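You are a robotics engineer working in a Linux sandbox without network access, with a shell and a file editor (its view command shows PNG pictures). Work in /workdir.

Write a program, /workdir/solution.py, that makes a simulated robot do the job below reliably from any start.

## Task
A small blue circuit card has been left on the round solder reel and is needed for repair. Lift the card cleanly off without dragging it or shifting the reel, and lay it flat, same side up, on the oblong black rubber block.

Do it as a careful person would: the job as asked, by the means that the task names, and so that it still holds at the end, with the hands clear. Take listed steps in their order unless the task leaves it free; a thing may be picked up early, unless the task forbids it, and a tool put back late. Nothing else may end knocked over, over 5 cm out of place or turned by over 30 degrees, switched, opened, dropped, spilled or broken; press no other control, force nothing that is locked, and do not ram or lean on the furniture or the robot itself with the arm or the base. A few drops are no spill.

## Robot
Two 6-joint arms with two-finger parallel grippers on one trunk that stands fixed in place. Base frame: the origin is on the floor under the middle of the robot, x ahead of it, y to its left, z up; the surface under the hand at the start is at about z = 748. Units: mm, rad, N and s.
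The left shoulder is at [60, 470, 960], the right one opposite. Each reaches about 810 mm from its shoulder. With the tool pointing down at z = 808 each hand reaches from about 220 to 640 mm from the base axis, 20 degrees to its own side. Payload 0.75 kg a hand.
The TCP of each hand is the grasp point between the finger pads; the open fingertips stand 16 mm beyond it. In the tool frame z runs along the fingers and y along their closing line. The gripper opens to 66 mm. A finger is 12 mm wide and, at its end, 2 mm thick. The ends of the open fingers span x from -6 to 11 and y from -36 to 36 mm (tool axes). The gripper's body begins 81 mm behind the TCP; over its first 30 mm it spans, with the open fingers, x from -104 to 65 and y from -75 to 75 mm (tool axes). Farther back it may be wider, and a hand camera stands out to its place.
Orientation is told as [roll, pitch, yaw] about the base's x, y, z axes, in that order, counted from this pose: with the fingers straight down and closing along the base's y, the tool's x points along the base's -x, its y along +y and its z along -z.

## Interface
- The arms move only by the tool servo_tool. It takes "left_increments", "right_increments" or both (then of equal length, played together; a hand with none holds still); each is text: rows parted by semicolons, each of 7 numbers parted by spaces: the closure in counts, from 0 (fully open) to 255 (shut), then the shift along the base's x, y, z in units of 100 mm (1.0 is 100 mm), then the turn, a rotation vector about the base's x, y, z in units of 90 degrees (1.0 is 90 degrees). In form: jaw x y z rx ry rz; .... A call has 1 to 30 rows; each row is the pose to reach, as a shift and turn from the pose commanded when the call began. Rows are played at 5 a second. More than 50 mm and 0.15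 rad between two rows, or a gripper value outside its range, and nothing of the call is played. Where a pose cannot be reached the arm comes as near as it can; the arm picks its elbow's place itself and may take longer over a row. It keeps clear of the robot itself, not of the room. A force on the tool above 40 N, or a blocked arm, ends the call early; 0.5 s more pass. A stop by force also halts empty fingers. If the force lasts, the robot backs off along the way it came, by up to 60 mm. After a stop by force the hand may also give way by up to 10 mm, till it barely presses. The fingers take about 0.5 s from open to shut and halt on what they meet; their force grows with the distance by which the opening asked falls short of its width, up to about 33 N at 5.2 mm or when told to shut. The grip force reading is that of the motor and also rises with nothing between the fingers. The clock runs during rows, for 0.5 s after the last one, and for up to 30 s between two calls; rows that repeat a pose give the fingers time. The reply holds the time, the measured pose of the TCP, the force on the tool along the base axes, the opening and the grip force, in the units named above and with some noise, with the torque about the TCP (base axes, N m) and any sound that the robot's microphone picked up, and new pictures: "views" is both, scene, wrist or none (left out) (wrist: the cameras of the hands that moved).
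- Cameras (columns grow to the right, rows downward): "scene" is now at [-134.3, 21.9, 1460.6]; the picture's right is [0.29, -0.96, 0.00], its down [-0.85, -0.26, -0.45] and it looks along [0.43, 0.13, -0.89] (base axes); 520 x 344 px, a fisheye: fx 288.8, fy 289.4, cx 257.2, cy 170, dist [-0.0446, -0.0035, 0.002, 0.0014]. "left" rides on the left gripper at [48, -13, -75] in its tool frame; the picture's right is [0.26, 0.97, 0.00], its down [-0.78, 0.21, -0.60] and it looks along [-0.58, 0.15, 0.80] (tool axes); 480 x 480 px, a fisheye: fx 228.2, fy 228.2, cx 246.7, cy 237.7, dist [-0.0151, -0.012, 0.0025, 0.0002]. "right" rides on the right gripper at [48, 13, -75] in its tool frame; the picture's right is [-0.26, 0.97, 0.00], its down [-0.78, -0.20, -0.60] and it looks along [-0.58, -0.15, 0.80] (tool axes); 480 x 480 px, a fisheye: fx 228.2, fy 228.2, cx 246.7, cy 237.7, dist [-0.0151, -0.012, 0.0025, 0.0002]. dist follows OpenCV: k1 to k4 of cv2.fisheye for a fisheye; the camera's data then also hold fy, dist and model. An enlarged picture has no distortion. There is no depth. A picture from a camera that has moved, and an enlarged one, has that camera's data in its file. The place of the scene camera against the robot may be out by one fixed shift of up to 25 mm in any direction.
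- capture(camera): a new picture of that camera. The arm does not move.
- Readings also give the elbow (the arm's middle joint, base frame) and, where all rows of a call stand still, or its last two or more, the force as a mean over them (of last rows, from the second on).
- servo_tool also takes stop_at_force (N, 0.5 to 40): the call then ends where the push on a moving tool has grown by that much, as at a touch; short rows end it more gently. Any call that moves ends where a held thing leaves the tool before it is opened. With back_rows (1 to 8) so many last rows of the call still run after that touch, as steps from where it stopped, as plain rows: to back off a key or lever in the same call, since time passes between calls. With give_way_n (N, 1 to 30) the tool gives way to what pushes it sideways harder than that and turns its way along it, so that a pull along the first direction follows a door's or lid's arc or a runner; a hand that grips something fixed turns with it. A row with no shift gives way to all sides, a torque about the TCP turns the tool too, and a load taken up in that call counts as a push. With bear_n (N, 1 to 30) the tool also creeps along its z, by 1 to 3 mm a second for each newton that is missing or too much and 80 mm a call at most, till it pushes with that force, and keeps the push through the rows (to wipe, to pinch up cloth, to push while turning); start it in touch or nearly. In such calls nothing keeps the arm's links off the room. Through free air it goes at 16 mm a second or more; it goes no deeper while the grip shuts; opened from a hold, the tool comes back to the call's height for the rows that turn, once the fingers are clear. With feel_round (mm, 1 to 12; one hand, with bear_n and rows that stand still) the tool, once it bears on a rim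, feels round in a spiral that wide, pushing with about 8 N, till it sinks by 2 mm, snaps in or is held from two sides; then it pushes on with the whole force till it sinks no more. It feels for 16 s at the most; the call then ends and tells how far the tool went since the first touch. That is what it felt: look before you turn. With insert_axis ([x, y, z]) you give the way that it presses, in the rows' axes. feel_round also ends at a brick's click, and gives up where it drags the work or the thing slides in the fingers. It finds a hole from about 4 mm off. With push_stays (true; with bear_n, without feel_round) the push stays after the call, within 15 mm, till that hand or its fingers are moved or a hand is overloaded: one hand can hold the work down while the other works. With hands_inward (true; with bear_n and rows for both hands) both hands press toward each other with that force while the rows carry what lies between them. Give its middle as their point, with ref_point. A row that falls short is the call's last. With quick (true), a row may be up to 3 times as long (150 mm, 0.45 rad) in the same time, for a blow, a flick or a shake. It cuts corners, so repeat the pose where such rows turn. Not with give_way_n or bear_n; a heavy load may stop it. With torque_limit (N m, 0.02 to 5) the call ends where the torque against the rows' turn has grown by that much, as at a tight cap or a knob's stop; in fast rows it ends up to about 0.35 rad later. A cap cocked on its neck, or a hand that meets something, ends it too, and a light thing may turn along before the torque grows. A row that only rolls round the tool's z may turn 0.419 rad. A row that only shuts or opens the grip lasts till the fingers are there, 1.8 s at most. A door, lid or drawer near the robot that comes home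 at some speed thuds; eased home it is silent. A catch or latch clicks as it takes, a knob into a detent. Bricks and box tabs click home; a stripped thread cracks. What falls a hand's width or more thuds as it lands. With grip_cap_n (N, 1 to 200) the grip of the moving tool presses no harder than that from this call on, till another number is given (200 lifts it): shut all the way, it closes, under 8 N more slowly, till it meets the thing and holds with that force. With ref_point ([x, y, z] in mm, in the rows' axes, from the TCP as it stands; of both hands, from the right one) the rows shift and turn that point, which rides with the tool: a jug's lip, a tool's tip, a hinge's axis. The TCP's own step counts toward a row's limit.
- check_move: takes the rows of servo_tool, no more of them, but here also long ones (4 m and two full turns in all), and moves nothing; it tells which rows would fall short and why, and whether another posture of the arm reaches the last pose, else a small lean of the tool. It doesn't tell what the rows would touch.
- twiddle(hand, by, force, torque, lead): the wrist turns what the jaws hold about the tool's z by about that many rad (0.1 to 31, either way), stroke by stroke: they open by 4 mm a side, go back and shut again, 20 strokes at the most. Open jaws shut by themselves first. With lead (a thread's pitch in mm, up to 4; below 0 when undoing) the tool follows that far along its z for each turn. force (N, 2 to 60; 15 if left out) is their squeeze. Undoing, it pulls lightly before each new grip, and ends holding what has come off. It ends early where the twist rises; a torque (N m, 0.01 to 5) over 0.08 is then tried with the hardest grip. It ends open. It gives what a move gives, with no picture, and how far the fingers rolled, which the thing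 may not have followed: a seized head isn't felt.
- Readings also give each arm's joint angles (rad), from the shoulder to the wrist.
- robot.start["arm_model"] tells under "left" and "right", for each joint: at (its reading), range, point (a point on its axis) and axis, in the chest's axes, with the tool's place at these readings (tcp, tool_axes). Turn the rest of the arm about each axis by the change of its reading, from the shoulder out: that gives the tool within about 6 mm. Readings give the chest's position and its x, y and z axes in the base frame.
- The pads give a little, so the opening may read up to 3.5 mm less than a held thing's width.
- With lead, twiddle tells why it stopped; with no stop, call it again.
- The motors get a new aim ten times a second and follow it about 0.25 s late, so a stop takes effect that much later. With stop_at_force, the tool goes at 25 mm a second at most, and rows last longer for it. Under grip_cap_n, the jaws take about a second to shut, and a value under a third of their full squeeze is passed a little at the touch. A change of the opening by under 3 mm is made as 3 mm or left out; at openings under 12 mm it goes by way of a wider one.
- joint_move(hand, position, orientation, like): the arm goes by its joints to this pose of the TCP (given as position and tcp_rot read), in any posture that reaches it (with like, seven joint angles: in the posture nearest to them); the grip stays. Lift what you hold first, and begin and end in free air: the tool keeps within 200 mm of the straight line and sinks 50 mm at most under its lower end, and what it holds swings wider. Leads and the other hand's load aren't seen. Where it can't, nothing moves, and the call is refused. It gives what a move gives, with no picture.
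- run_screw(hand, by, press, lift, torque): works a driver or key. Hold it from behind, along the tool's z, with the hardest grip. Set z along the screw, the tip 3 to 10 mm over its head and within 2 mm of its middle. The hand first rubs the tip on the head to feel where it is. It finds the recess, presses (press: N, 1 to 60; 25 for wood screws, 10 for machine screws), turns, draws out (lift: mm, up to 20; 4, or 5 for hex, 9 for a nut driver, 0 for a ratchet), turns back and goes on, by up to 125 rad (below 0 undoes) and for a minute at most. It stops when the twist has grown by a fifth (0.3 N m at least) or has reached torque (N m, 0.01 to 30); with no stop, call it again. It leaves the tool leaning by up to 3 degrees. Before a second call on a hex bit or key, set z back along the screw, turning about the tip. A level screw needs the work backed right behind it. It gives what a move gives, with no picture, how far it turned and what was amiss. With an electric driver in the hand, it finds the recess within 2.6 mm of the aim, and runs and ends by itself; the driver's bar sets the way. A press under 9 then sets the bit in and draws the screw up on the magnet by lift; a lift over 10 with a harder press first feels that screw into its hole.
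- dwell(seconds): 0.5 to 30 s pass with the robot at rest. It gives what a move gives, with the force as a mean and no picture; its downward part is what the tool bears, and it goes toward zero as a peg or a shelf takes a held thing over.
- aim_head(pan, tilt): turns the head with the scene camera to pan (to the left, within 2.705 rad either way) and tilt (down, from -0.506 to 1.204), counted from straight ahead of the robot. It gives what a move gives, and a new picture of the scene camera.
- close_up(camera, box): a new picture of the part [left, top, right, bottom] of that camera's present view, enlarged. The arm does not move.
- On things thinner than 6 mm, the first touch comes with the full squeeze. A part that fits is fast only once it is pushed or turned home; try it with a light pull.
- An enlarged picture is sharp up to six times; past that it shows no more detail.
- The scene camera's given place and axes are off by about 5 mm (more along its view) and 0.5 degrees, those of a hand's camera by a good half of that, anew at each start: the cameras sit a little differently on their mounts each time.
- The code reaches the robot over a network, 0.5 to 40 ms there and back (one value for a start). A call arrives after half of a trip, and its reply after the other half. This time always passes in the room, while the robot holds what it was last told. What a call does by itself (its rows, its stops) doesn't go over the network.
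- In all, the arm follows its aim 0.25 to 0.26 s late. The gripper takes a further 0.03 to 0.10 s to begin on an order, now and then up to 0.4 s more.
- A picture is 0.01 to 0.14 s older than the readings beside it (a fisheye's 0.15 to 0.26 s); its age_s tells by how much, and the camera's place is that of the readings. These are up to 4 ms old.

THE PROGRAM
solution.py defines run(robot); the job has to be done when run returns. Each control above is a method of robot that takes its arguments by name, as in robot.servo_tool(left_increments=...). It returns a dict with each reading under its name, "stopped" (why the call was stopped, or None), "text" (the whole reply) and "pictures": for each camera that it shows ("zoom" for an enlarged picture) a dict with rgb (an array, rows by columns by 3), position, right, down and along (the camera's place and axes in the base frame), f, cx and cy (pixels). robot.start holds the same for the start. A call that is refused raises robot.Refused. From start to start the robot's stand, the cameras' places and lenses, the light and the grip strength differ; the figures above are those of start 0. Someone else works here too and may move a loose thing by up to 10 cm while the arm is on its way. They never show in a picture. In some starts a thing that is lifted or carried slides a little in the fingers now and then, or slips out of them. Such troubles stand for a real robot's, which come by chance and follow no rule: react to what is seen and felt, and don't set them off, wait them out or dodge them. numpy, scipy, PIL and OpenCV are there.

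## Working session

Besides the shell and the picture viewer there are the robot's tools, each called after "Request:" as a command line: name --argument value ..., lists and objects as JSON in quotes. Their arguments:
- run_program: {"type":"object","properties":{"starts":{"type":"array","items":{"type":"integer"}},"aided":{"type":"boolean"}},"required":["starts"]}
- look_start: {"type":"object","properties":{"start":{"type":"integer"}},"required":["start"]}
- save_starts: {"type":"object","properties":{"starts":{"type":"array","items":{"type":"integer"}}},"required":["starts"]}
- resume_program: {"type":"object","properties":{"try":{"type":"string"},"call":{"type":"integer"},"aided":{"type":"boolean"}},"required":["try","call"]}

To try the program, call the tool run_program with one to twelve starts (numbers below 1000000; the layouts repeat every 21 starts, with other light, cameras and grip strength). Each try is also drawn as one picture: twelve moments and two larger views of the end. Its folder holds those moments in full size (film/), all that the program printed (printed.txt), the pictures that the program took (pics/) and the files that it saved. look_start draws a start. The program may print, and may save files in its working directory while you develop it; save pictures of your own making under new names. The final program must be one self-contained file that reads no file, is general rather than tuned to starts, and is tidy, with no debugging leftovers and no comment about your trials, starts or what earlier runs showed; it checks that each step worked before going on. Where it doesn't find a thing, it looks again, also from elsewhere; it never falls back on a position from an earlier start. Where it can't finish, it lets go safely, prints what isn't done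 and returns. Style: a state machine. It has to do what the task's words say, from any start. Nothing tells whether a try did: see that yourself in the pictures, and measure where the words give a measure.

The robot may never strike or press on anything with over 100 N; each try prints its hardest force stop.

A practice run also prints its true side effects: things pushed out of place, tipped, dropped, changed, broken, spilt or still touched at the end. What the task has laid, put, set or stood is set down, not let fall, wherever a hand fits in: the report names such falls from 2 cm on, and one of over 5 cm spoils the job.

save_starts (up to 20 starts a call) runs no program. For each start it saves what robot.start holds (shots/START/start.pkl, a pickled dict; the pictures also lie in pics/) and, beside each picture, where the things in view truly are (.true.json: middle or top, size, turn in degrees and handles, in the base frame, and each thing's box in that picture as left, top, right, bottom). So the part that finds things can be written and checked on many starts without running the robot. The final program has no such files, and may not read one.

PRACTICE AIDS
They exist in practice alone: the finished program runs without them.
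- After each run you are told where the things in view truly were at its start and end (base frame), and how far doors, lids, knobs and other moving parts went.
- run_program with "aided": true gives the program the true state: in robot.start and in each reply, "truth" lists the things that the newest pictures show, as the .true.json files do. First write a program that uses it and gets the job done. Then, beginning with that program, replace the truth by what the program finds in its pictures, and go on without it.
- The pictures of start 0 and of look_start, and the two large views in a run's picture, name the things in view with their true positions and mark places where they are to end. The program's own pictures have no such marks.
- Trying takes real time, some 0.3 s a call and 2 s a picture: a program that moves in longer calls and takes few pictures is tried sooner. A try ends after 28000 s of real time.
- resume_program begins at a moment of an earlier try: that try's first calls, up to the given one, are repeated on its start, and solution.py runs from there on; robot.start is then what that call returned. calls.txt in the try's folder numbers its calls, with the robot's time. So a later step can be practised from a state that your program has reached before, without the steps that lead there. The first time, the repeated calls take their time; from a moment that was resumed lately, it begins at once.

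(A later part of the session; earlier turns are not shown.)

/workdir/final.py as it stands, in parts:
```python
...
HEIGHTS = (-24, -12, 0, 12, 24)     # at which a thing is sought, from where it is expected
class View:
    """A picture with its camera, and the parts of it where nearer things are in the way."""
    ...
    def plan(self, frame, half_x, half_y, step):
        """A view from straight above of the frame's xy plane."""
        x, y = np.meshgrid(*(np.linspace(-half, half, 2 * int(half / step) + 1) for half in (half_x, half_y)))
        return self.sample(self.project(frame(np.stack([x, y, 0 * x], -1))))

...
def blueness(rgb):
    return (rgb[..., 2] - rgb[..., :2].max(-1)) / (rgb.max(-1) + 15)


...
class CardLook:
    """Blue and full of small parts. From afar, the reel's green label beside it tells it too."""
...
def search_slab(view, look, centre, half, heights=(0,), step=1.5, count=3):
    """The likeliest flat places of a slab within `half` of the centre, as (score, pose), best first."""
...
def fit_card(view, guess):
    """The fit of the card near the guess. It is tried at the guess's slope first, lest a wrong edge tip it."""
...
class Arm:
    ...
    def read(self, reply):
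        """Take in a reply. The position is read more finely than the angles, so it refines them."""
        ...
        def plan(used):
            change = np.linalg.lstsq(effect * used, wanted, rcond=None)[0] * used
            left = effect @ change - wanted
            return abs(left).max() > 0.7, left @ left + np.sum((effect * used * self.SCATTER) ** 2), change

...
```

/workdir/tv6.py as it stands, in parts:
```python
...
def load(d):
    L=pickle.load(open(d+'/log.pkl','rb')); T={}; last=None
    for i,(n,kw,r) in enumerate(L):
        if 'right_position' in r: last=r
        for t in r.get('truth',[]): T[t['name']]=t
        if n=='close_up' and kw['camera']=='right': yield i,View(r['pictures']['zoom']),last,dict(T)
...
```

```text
truly, at the start (base frame, mm): blue spare phone board middle [430.0, -16.0, 788.0], turned -92.0 degrees; black hard rubber block middle [335.0, 75.0, 766.0], turned -80.0 degrees; solder reel middle [437.0, -24.0, 775.0], turned -90.0 degrees; zoom knob middle [345.0, 265.0, 947.0], turned to 60.0 degrees (shut 0.0, open 240.0); microscope head middle [375.0, 260.0, 939.0], slid to -0.3 (shut -20.0, open 30.0); ring lamp dial middle [328.0, 267.0, 866.0], turned to 0.0 degrees (shut 0.0, open 180.0); syringe plunger middle [400.0, -148.0, 780.0], slid to 0.0 (shut 0.0, open 45.0); gold screwdriver middle [373.0, -139.0, 767.0], turned -9.0 degrees; steel tweezers middle [330.0, -36.0, 767.0], turned 77.0 degrees; steel tweezers leaf middle [323.0, -45.0, 767.0], turned to -0.0 degrees (shut 0.0, open 4.0); small phone display middle [344.0, -128.0, 761.0], turned -136.0 degrees; narrow charging board middle [355.0, -76.0, 762.0], turned -171.0 degrees; cream paper strip middle [371.0, -104.0, 760.0], its own corners [[358.0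, -99.0, 760.0], [358.0, -109.0, 760.0], [384.0, -109.0, 760.0], [384.0, -99.0, 760.0]], 100% lying open; grey rubber boot middle [362.0, -157.0, 762.0], turned -115.0 degrees; scrap microphone board middle [401.0, -78.0, 763.0], turned -162.0 degrees; paper scrap middle [399.0, -128.0, 760.0], its own corners [[383.0, -117.0, 760.0], [381.0, -134.0, 760.0], [415.0, -138.0, 760.0], [417.0, -121.0, 760.0]], 100% lying open
truly, at the end (base frame, mm): blue spare phone board middle [335.0, 75.0, 772.0], turned -80.0 degrees; black hard rubber block middle [335.0, 75.0, 766.0], turned -80.0 degrees; solder reel middle [436.0, -24.0, 775.0], turned -90.0 degrees; hot-air gun middle [379.0, 138.0, 789.0], turned -61.0 degrees; burnt charging port middle [358.0, 24.0, 765.0], turned -89.0 degrees; phone board middle [371.0, 14.0, 764.0], turned -89.0 degrees; red silicone mat middle [400.0, 52.0, 761.0], turned -90.0 degrees; zoom knob middle [345.0, 265.0, 947.0], turned to 60.0 degrees (shut 0.0, open 240.0); microscope head middle [375.0, 260.0, 939.0], slid to -0.3 (shut -20.0, open 30.0); steel tweezers leaf middle [323.0, -45.0, 767.0], turned to -0.0 degrees (shut 0.0, open 4.0); steel tweezers middle [330.0, -36.0, 767.0], turned 77.0 degrees; small shield can middle [385.0, -65.0, 761.0], turned -90.0 degrees; narrow charging board middle [355.0, -76.0, 762.0], turned -171.0 degrees; scrap microphone board middle [401.0, -78.0, 763.0], turned -162.0 degrees; cream paper strip middle [371.0, -104.0, 760.0], its own corners [[358.0, -99.0, 760.0], [358.0, -109.0, 760.0], [384.0, -109.0, 760.0], [384.0, -99.0, 760.0]], 100% lying open; green wiping cloth middle [425.0, -94.0, 764.0], its own corners [[386.0, -66.0, 762.0], [387.0, -124.0, 763.0], [461.0, -120.0, 768.0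], [464.0, -68.0, 768.0]], 93% lying open
truly, parts that move: zoom knob turns from 0 (shut) to 240 (open) degrees: 60 at the start, 60 to 60 on the way, 60 at the end; microscope head slides from -20 (shut) to 30 (open) mm: -0.3 at the start, -0.3 to -0.3 on the way, -0.3 at the end; ring lamp dial turns from 0 (shut) to 180 (open) degrees: 0 at the start, 0 to 0 on the way, 0 at the end; syringe plunger slides from 0 (shut) to 45 (open) mm: 0 at the start, 0 to 0 on the way, 0 at the end; steel tweezers leaf turns from 0 (shut) to 4 (open) degrees: -0 at the start, -0 to -0 on the way, -0 at the end; focus knob turns from -200 (shut) to 300 (open) degrees: -3.2 at the start, -3.2 to -3.2 on the way, -3.2 at the end
LIFT was halted: stopped in row 7 (right hand): the held thing left the tool; the commanded pose is now the measured one
The card lies flat on the block.

start 82: the program ran to its end; ended at 59 s after 47 calls; force stops 0; side effects: none; picture: runs/031_start82/film.png
truly, at the start (base frame, mm): blue spare phone board middle [430.0, -16.0, 788.0], turned -92.0 degrees; black hard rubber block middle [335.0, 75.0, 766.0], turned -80.0 degrees; solder reel middle [437.0, -24.0, 775.0], turned -90.0 degrees; zoom knob middle [345.0, 265.0, 947.0], turned to 60.0 degrees (shut 0.0, open 240.0); microscope head middle [375.0, 260.0, 939.0], slid to -0.3 (shut -20.0, open 30.0); ring lamp dial middle [328.0, 267.0, 866.0], turned to 0.0 degrees (shut 0.0, open 180.0); hot-air gun middle [378.0, 139.0, 789.0], turned -61.0 degrees; focus knob middle [515.0, 241.0, 863.0], turned to -3.2 degrees (shut -200.0, open 300.0); red silicone mat middle [400.0, 52.0, 761.0], turned -90.0 degrees; phone board middle [371.0, 14.0, 764.0],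 turned -89.0 degrees; lid middle [376.0, 327.0, 787.0], turned -90.0 degrees; syringe plunger middle [400.0, -148.0, 780.0], slid to 0.0 (shut 0.0, open 45.0); white coded backlight module middle [359.0, 298.0, 761.0], turned -98.0 degrees; green tip cleaner tin middle [376.0, 327.0, 781.0], turned -90.0 degrees; gold screwdriver middle [373.0, -139.0, 767.0], turned -9.0 degrees; microscope middle [425.0, 349.0, 895.0], turned -98.0 degrees
truly, at the end (base frame, mm): blue spare phone board middle [335.0, 74.0, 772.0], turned -80.0 degrees; black hard rubber block middle [335.0, 75.0, 766.0], turned -80.0 degrees; solder reel middle [437.0, -24.0, 775.0], turned -90.0 degrees; hot-air gun middle [379.0, 138.0, 789.0], turned -61.0 degrees; burnt charging port middle [358.0, 24.0, 765.0], turned -89.0 degrees; red silicone mat middle [400.0, 52.0, 761.0], turned -90.0 degrees; phone board middle [371.0, 14.0, 764.0], turned -89.0 degrees; microscope head middle [375.0, 260.0, 939.0], slid to -0.3 (shut -20.0, open 30.0); zoom knob middle [345.0, 265.0, 947.0], turned to 60.0 degrees (shut 0.0, open 240.0); ring lamp dial middle [328.0, 267.0, 866.0], turned to 0.0 degrees (shut 0.0, open 180.0); steel tweezers leaf middle [323.0, -45.0, 767.0], turned to -0.0 degrees (shut 0.0, open 4.0); steel tweezers middle [330.0, -36.0, 767.0], turned 77.0 degrees; small shield can middle [385.0, -65.0, 761.0], turned -90.0 degrees; narrow charging board middle [355.0, -76.0, 762.0], turned -171.0 degrees; scrap microphone board middle [401.0, -78.0, 763.0], turned -162.0 degrees; cream paper strip middle [371.0, -104.0, 760.0], its own corners [[358.0, -99.0, 760.0], [358.0, -109.0, 760.0], [384.0, -109.0, 760.0], [384.0, -99.0, 760.0]], 100% lying open
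truly, parts that move: zoom knob turns from 0 (shut) to 240 (open) degrees: 60 at the start, 60 to 60 on the way, 60 at the end; microscope head slides from -20 (shut) to 30 (open) mm: -0.3 at the start, -0.3 to -0.3 on the way, -0.3 at the end; ring lamp dial turns from 0 (shut) to 180 (open) degrees: 0 at the start, 0 to 0 on the way, 0 at the end; focus knob turns from -200 (shut) to 300 (open) degrees: -3.2 at the start, -3.2 to -3.2 on the way, -3.2 at the end; syringe plunger slides from 0 (shut) to 45 (open) mm: 0 at the start, 0 to 0 on the way, 0 at the end; steel tweezers leaf turns from 0 (shut) to 4 (open) degrees: -0 at the start, -0 to -0 on the way, -0 at the end
The card lies flat on the block.

start 83: the program ran to its end; ended at 68 s after 55 calls; force stops 0; side effects: none; picture: runs/031_start83/film.png
truly, at the start (base frame, mm): blue spare phone board middle [430.0, -16.0, 788.0], turned -92.0 degrees; black hard rubber block middle [335.0, 75.0, 766.0], turned -80.0 degrees; solder reel middle [437.0, -24.0, 775.0], turned -90.0 degrees; microscope head middle [376.0, 260.0, 939.0], slid to -0.3 (shut -20.0, open 30.0); focus knob middle [515.0, 241.0, 863.0], turned to -3.2 degrees (shut -200.0, open 300.0); zoom knob middle [345.0, 265.0, 947.0], turned to 60.0 degrees (shut 0.0, open 240.0); microscope middle [425.0, 349.0, 895.0], turned -98.0 degrees; syringe plunger middle [400.0, -148.0, 780.0], slid to 0.0 (shut 0.0, open 45.0); ring lamp dial middle [328.0, 267.0, 866.0], turned to 0.0 degrees (shut 0.0, open 180.0); gold screwdriver middle [373.0, -139.0, 767.0], turned -9.0 degrees; spares box lid middle [605.0, 349.0, 838.0], turned to -0.0 degrees (shut 0.0, open 100.0); flux syringe middle [468.0, -153.0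, 776.0], turned 175.0 degrees; grey rubber boot middle [362.0, -157.0, 762.0], turned -115.0 degrees; paper scrap middle [399.0, -128.0, 760.0], its own corners [[383.0, -117.0, 760.0], [381.0, -134.0, 760.0], [415.0, -138.0, 760.0], [417.0, -121.0, 760.0]], 100% lying open; small phone display middle [344.0, -128.0, 761.0], turned -136.0 degrees; cream paper strip middle [371.0, -104.0, 760.0], its own corners [[358.0, -99.0, 760.0], [358.0, -109.0, 760.0], [384.0, -109.0, 760.0], [384.0, -99.0, 760.0]], 100% lying open
truly, at the end (base frame, mm): blue spare phone board middle [335.0, 76.0, 772.0], turned -79.0 degrees; black hard rubber block middle [335.0, 75.0, 766.0], turned -80.0 degrees; solder reel middle [437.0, -24.0, 775.0], turned -90.0 degrees; hot-air gun middle [379.0, 138.0, 789.0], turned -61.0 degrees; burnt charging port middle [358.0, 24.0, 765.0], turned -89.0 degrees; red silicone mat middle [400.0, 52.0, 761.0], turned -90.0 degrees; phone board middle [371.0, 14.0, 764.0], turned -89.0 degrees; microscope head middle [376.0, 260.0, 939.0], slid to -0.3 (shut -20.0, open 30.0); zoom knob middle [345.0, 265.0, 947.0], turned to 60.0 degrees (shut 0.0, open 240.0); ring lamp dial middle [328.0, 267.0, 866.0], turned to 0.0 degrees (shut 0.0, open 180.0); steel tweezers leaf middle [323.0, -45.0, 767.0], turned to -0.0 degrees (shut 0.0, open 4.0); steel tweezers middle [330.0, -36.0, 767.0], turned 77.0 degrees; small shield can middle [385.0, -65.0, 761.0], turned -90.0 degrees; narrow charging board middle [355.0, -76.0, 762.0], turned -171.0 degrees; scrap microphone board middle [401.0, -78.0, 763.0], turned -162.0 degrees; focus knob middle [515.0, 241.0, 863.0], turned to -3.2 degrees (shut -200.0, open 300.0)
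truly, parts that move: microscope head slides from -20 (shut) to 30 (open) mm: -0.3 at the start, -0.3 to -0.3 on the way, -0.3 at the end; focus knob turns from -200 (shut) to 300 (open) degrees: -3.2 at the start, -3.2 to -3.2 on the way, -3.2 at the end; zoom knob turns from 0 (shut) to 240 (open) degrees: 60 at the start, 60 to 60 on the way, 60 at the end; syringe plunger slides from 0 (shut) to 45 (open) mm: 0 at the start, 0 to 0 on the way, 0 at the end; ring lamp dial turns from 0 (shut) to 180 (open) degrees: 0 at the start, 0 to 0 on the way, 0 at the end; spares box lid turns from 0 (shut) to 100 (open) degrees: -0 at the start, -0 to -0 on the way, -0 at the end; steel tweezers leaf turns from 0 (shut) to 4 (open) degrees: -0 at the start, -0 to -0 on the way, -0 at the end
The card lies flat on the block.
```

```bash
cd /workdir && ls runs/031_start75/pics | head -50 | tr '\n' ' '; python3 - <<'E'
import glob,cv2,numpy as np
ims=[]
for n in range(72,84):
    f=sorted(glob.glob('runs/031_start%d/pics/*zoom*.png'%n))
    for g,tag in ((f[3],'before'),(f[-1],'after')):
        im=cv2.resize(cv2.imread(g),(220,220),interpolation=cv2.INTER_AREA); cv2.putText(im,'%d %s'%(n,tag),(3,14),0,0.5,(0,255,255),1); ims.append(im)
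cv2.imwrite('v/final_ends.png',np.vstack([np.hstack(ims[i:i+6]) for i in range(0,24,6)]))
E
```

```text
000_left.json 000_left.png 000_right.json 000_right.png 000_scene.json 000_scene.png 003_scene.json 003_scene.png 004_zoom.json 004_zoom.png 006_zoom.json 006_zoom.png 009_zoom.json 009_zoom.png 011_zoom.json 011_zoom.png 012_zoom.json 012_zoom.png 013_right.json 013_right.png 014_zoom.json 014_zoom.png 018_zoom.json 018_zoom.png 020_zoom.json 020_zoom.png 021_zoom.json 021_zoom.png 024_zoom.json 024_zoom.png 026_zoom.json 026_zoom.png 029_zoom.json 029_zoom.png 033_zoom.json 033_zoom.png 041_zoom.json 041_zoom.png 043_zoom.json 043_zoom.png 046_zoom.json 046_zoom.png 047_right.json 047_right.png 048_zoom.json 048_zoom.png 052_zoom.json 052_zoom.png 054_zoom.json 054_zoom.png 
```

View /workdir/v/final_ends.png

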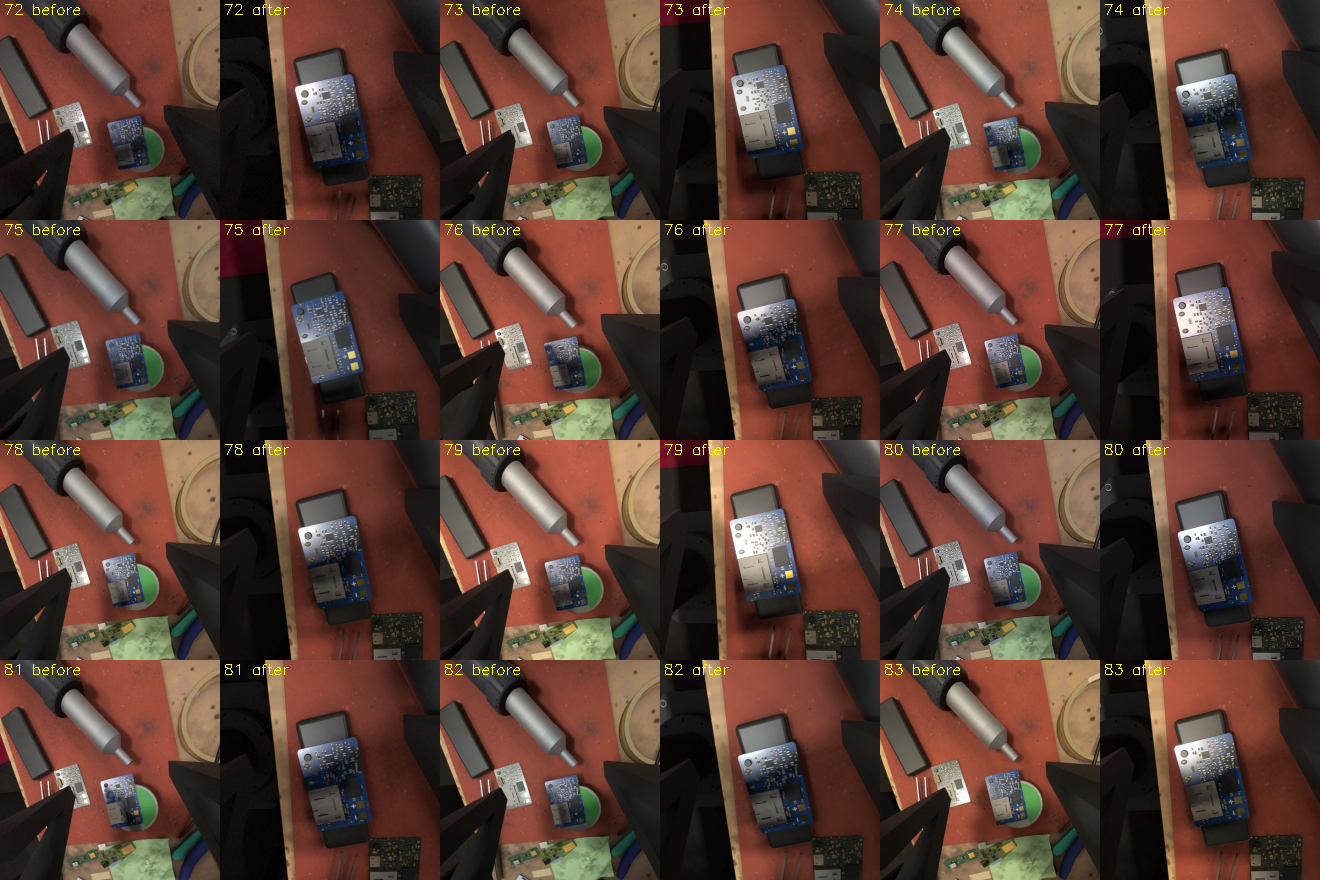

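View /workdir/runs/031_start75/film.png

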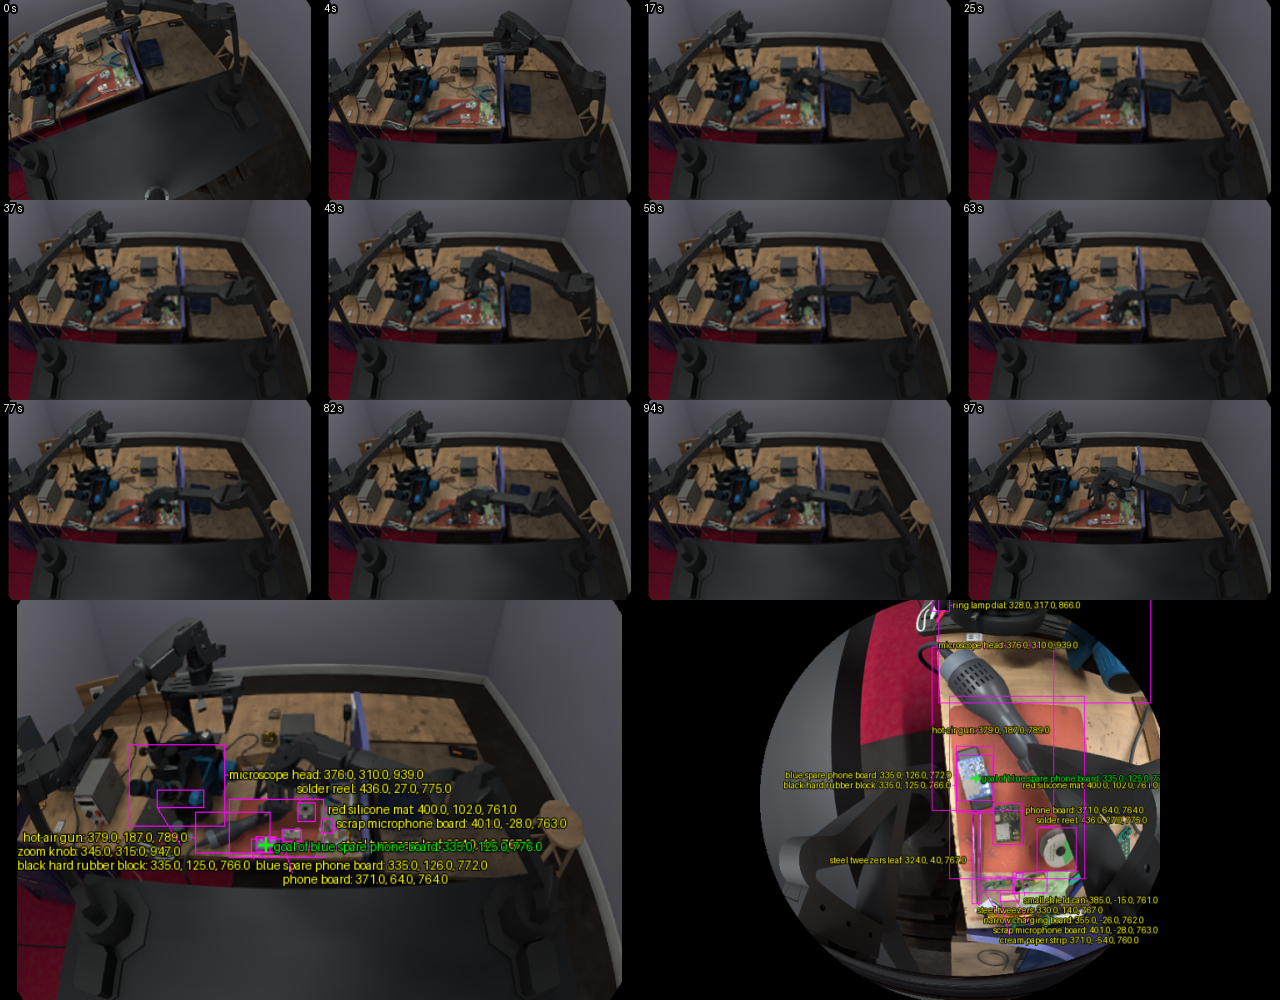

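```bash
cd /workdir && cat > r11.py <<'E'
import numpy as np,pickle,glob,json,multiprocessing as mp
from PIL import Image
exec(open('final.py').read())
def pics(d):
    try:
        L=pickle.load(open(d+'/log.pkl','rb')); return [r['pictures']['zoom'] for n,k,r in L if n=='close_up'][-1:]
    except Exception:
        f=sorted(glob.glob(d+'/pics/*zoom.png'))[-1]; j=json.load(open(f[:-3]+'json')); j['rgb']=np.array(Image.open(f).convert('RGB')); return [j]
def one(d):
    for pic in pics(d):
        v=View(pic); a=v.pose.R[:,2]; c=v.pose.p+a*(772-v.pose.p[2])/a[2]
        fits=[fit_card(v,p) for s,p in search_slab(v,CardLook(0),c,60,HEIGHTS,count=2)]
        f=max(fits,key=lambda f:f.merit); rgb,seen=v.plan(f.pose,23.5,15,0.5)
        return round(float(np.percentile(blueness(rgb)[seen],90)),3),d[5:],round(f.merit,2),round(float((f.agreeing/np.maximum(f.in_view,1)).min()),2)
if __name__=='__main__':
    ds=sorted(sum((glob.glob('runs/%s*'%p) for p in ('021','022','023','025','026','031')),[]))
    with mp.Pool(2) as P: res=sorted(r for r in P.map(one,ds) if r and r[2]>0.5)
    print(len(res)); print(*res[:10],sep='\n'); print('least side',sorted(r[3] for r in res)[:8],'least merit',sorted(r[2] for r in res)[:8])
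E
timeout 570 python3 r11.py; cat runs/031_start75/printed.txt; python3 - <<'E'
import cv2,glob,numpy as np
f=['runs/031_start75/pics/043_zoom.png','runs/031_start75/pics/046_zoom.png']+sorted(glob.glob('runs/031_start81/pics/*zoom.png'))
import re
k=[i for i,l in enumerate(open('runs/031_start81/calls.txt')) if 'joint_move' in l]; print(k)
g=[x for x in f[2:] if int(re.search(r'(\d+)_zoom',x)[1])>k[-1]][1:3]
cv2.imwrite('v/a.png',np.hstack([cv2.resize(cv2.imread(x),(320,320),interpolation=cv2.INTER_AREA) for x in f[:2]+g]))
E
```

```text
60
(0.087, '023_start5', np.float64(0.52), 0.0)
(0.186, '023_start7', np.float64(0.84), 0.62)
(0.196, '031_start79', np.float64(0.83), 0.53)
(0.199, '022_start56', np.float64(0.84), 0.53)
(0.204, '022_start54', np.float64(0.84), 0.53)
(0.221, '031_start73', np.float64(0.84), 0.58)
(0.225, '021_start49', np.float64(0.97), 1.0)
(0.231, '023_start4', np.float64(0.82), 0.53)
(0.237, '023_start10', np.float64(0.79), 0.56)
(0.24, '026_start67', np.float64(0.97), 0.93)
least side [0.0, 0.04, 0.32, 0.36, 0.39, 0.43, 0.43, 0.5] least merit [np.float64(0.52), np.float64(0.59), np.float64(0.76), np.float64(0.77), np.float64(0.77), np.float64(0.77), np.float64(0.78), np.float64(0.78)]
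FIND_BLOCK was halted: stopped in row 9 (right hand): the held thing left the tool; the commanded pose is now the measured one
The card lies flat on the block.
[1, 4, 39]
```

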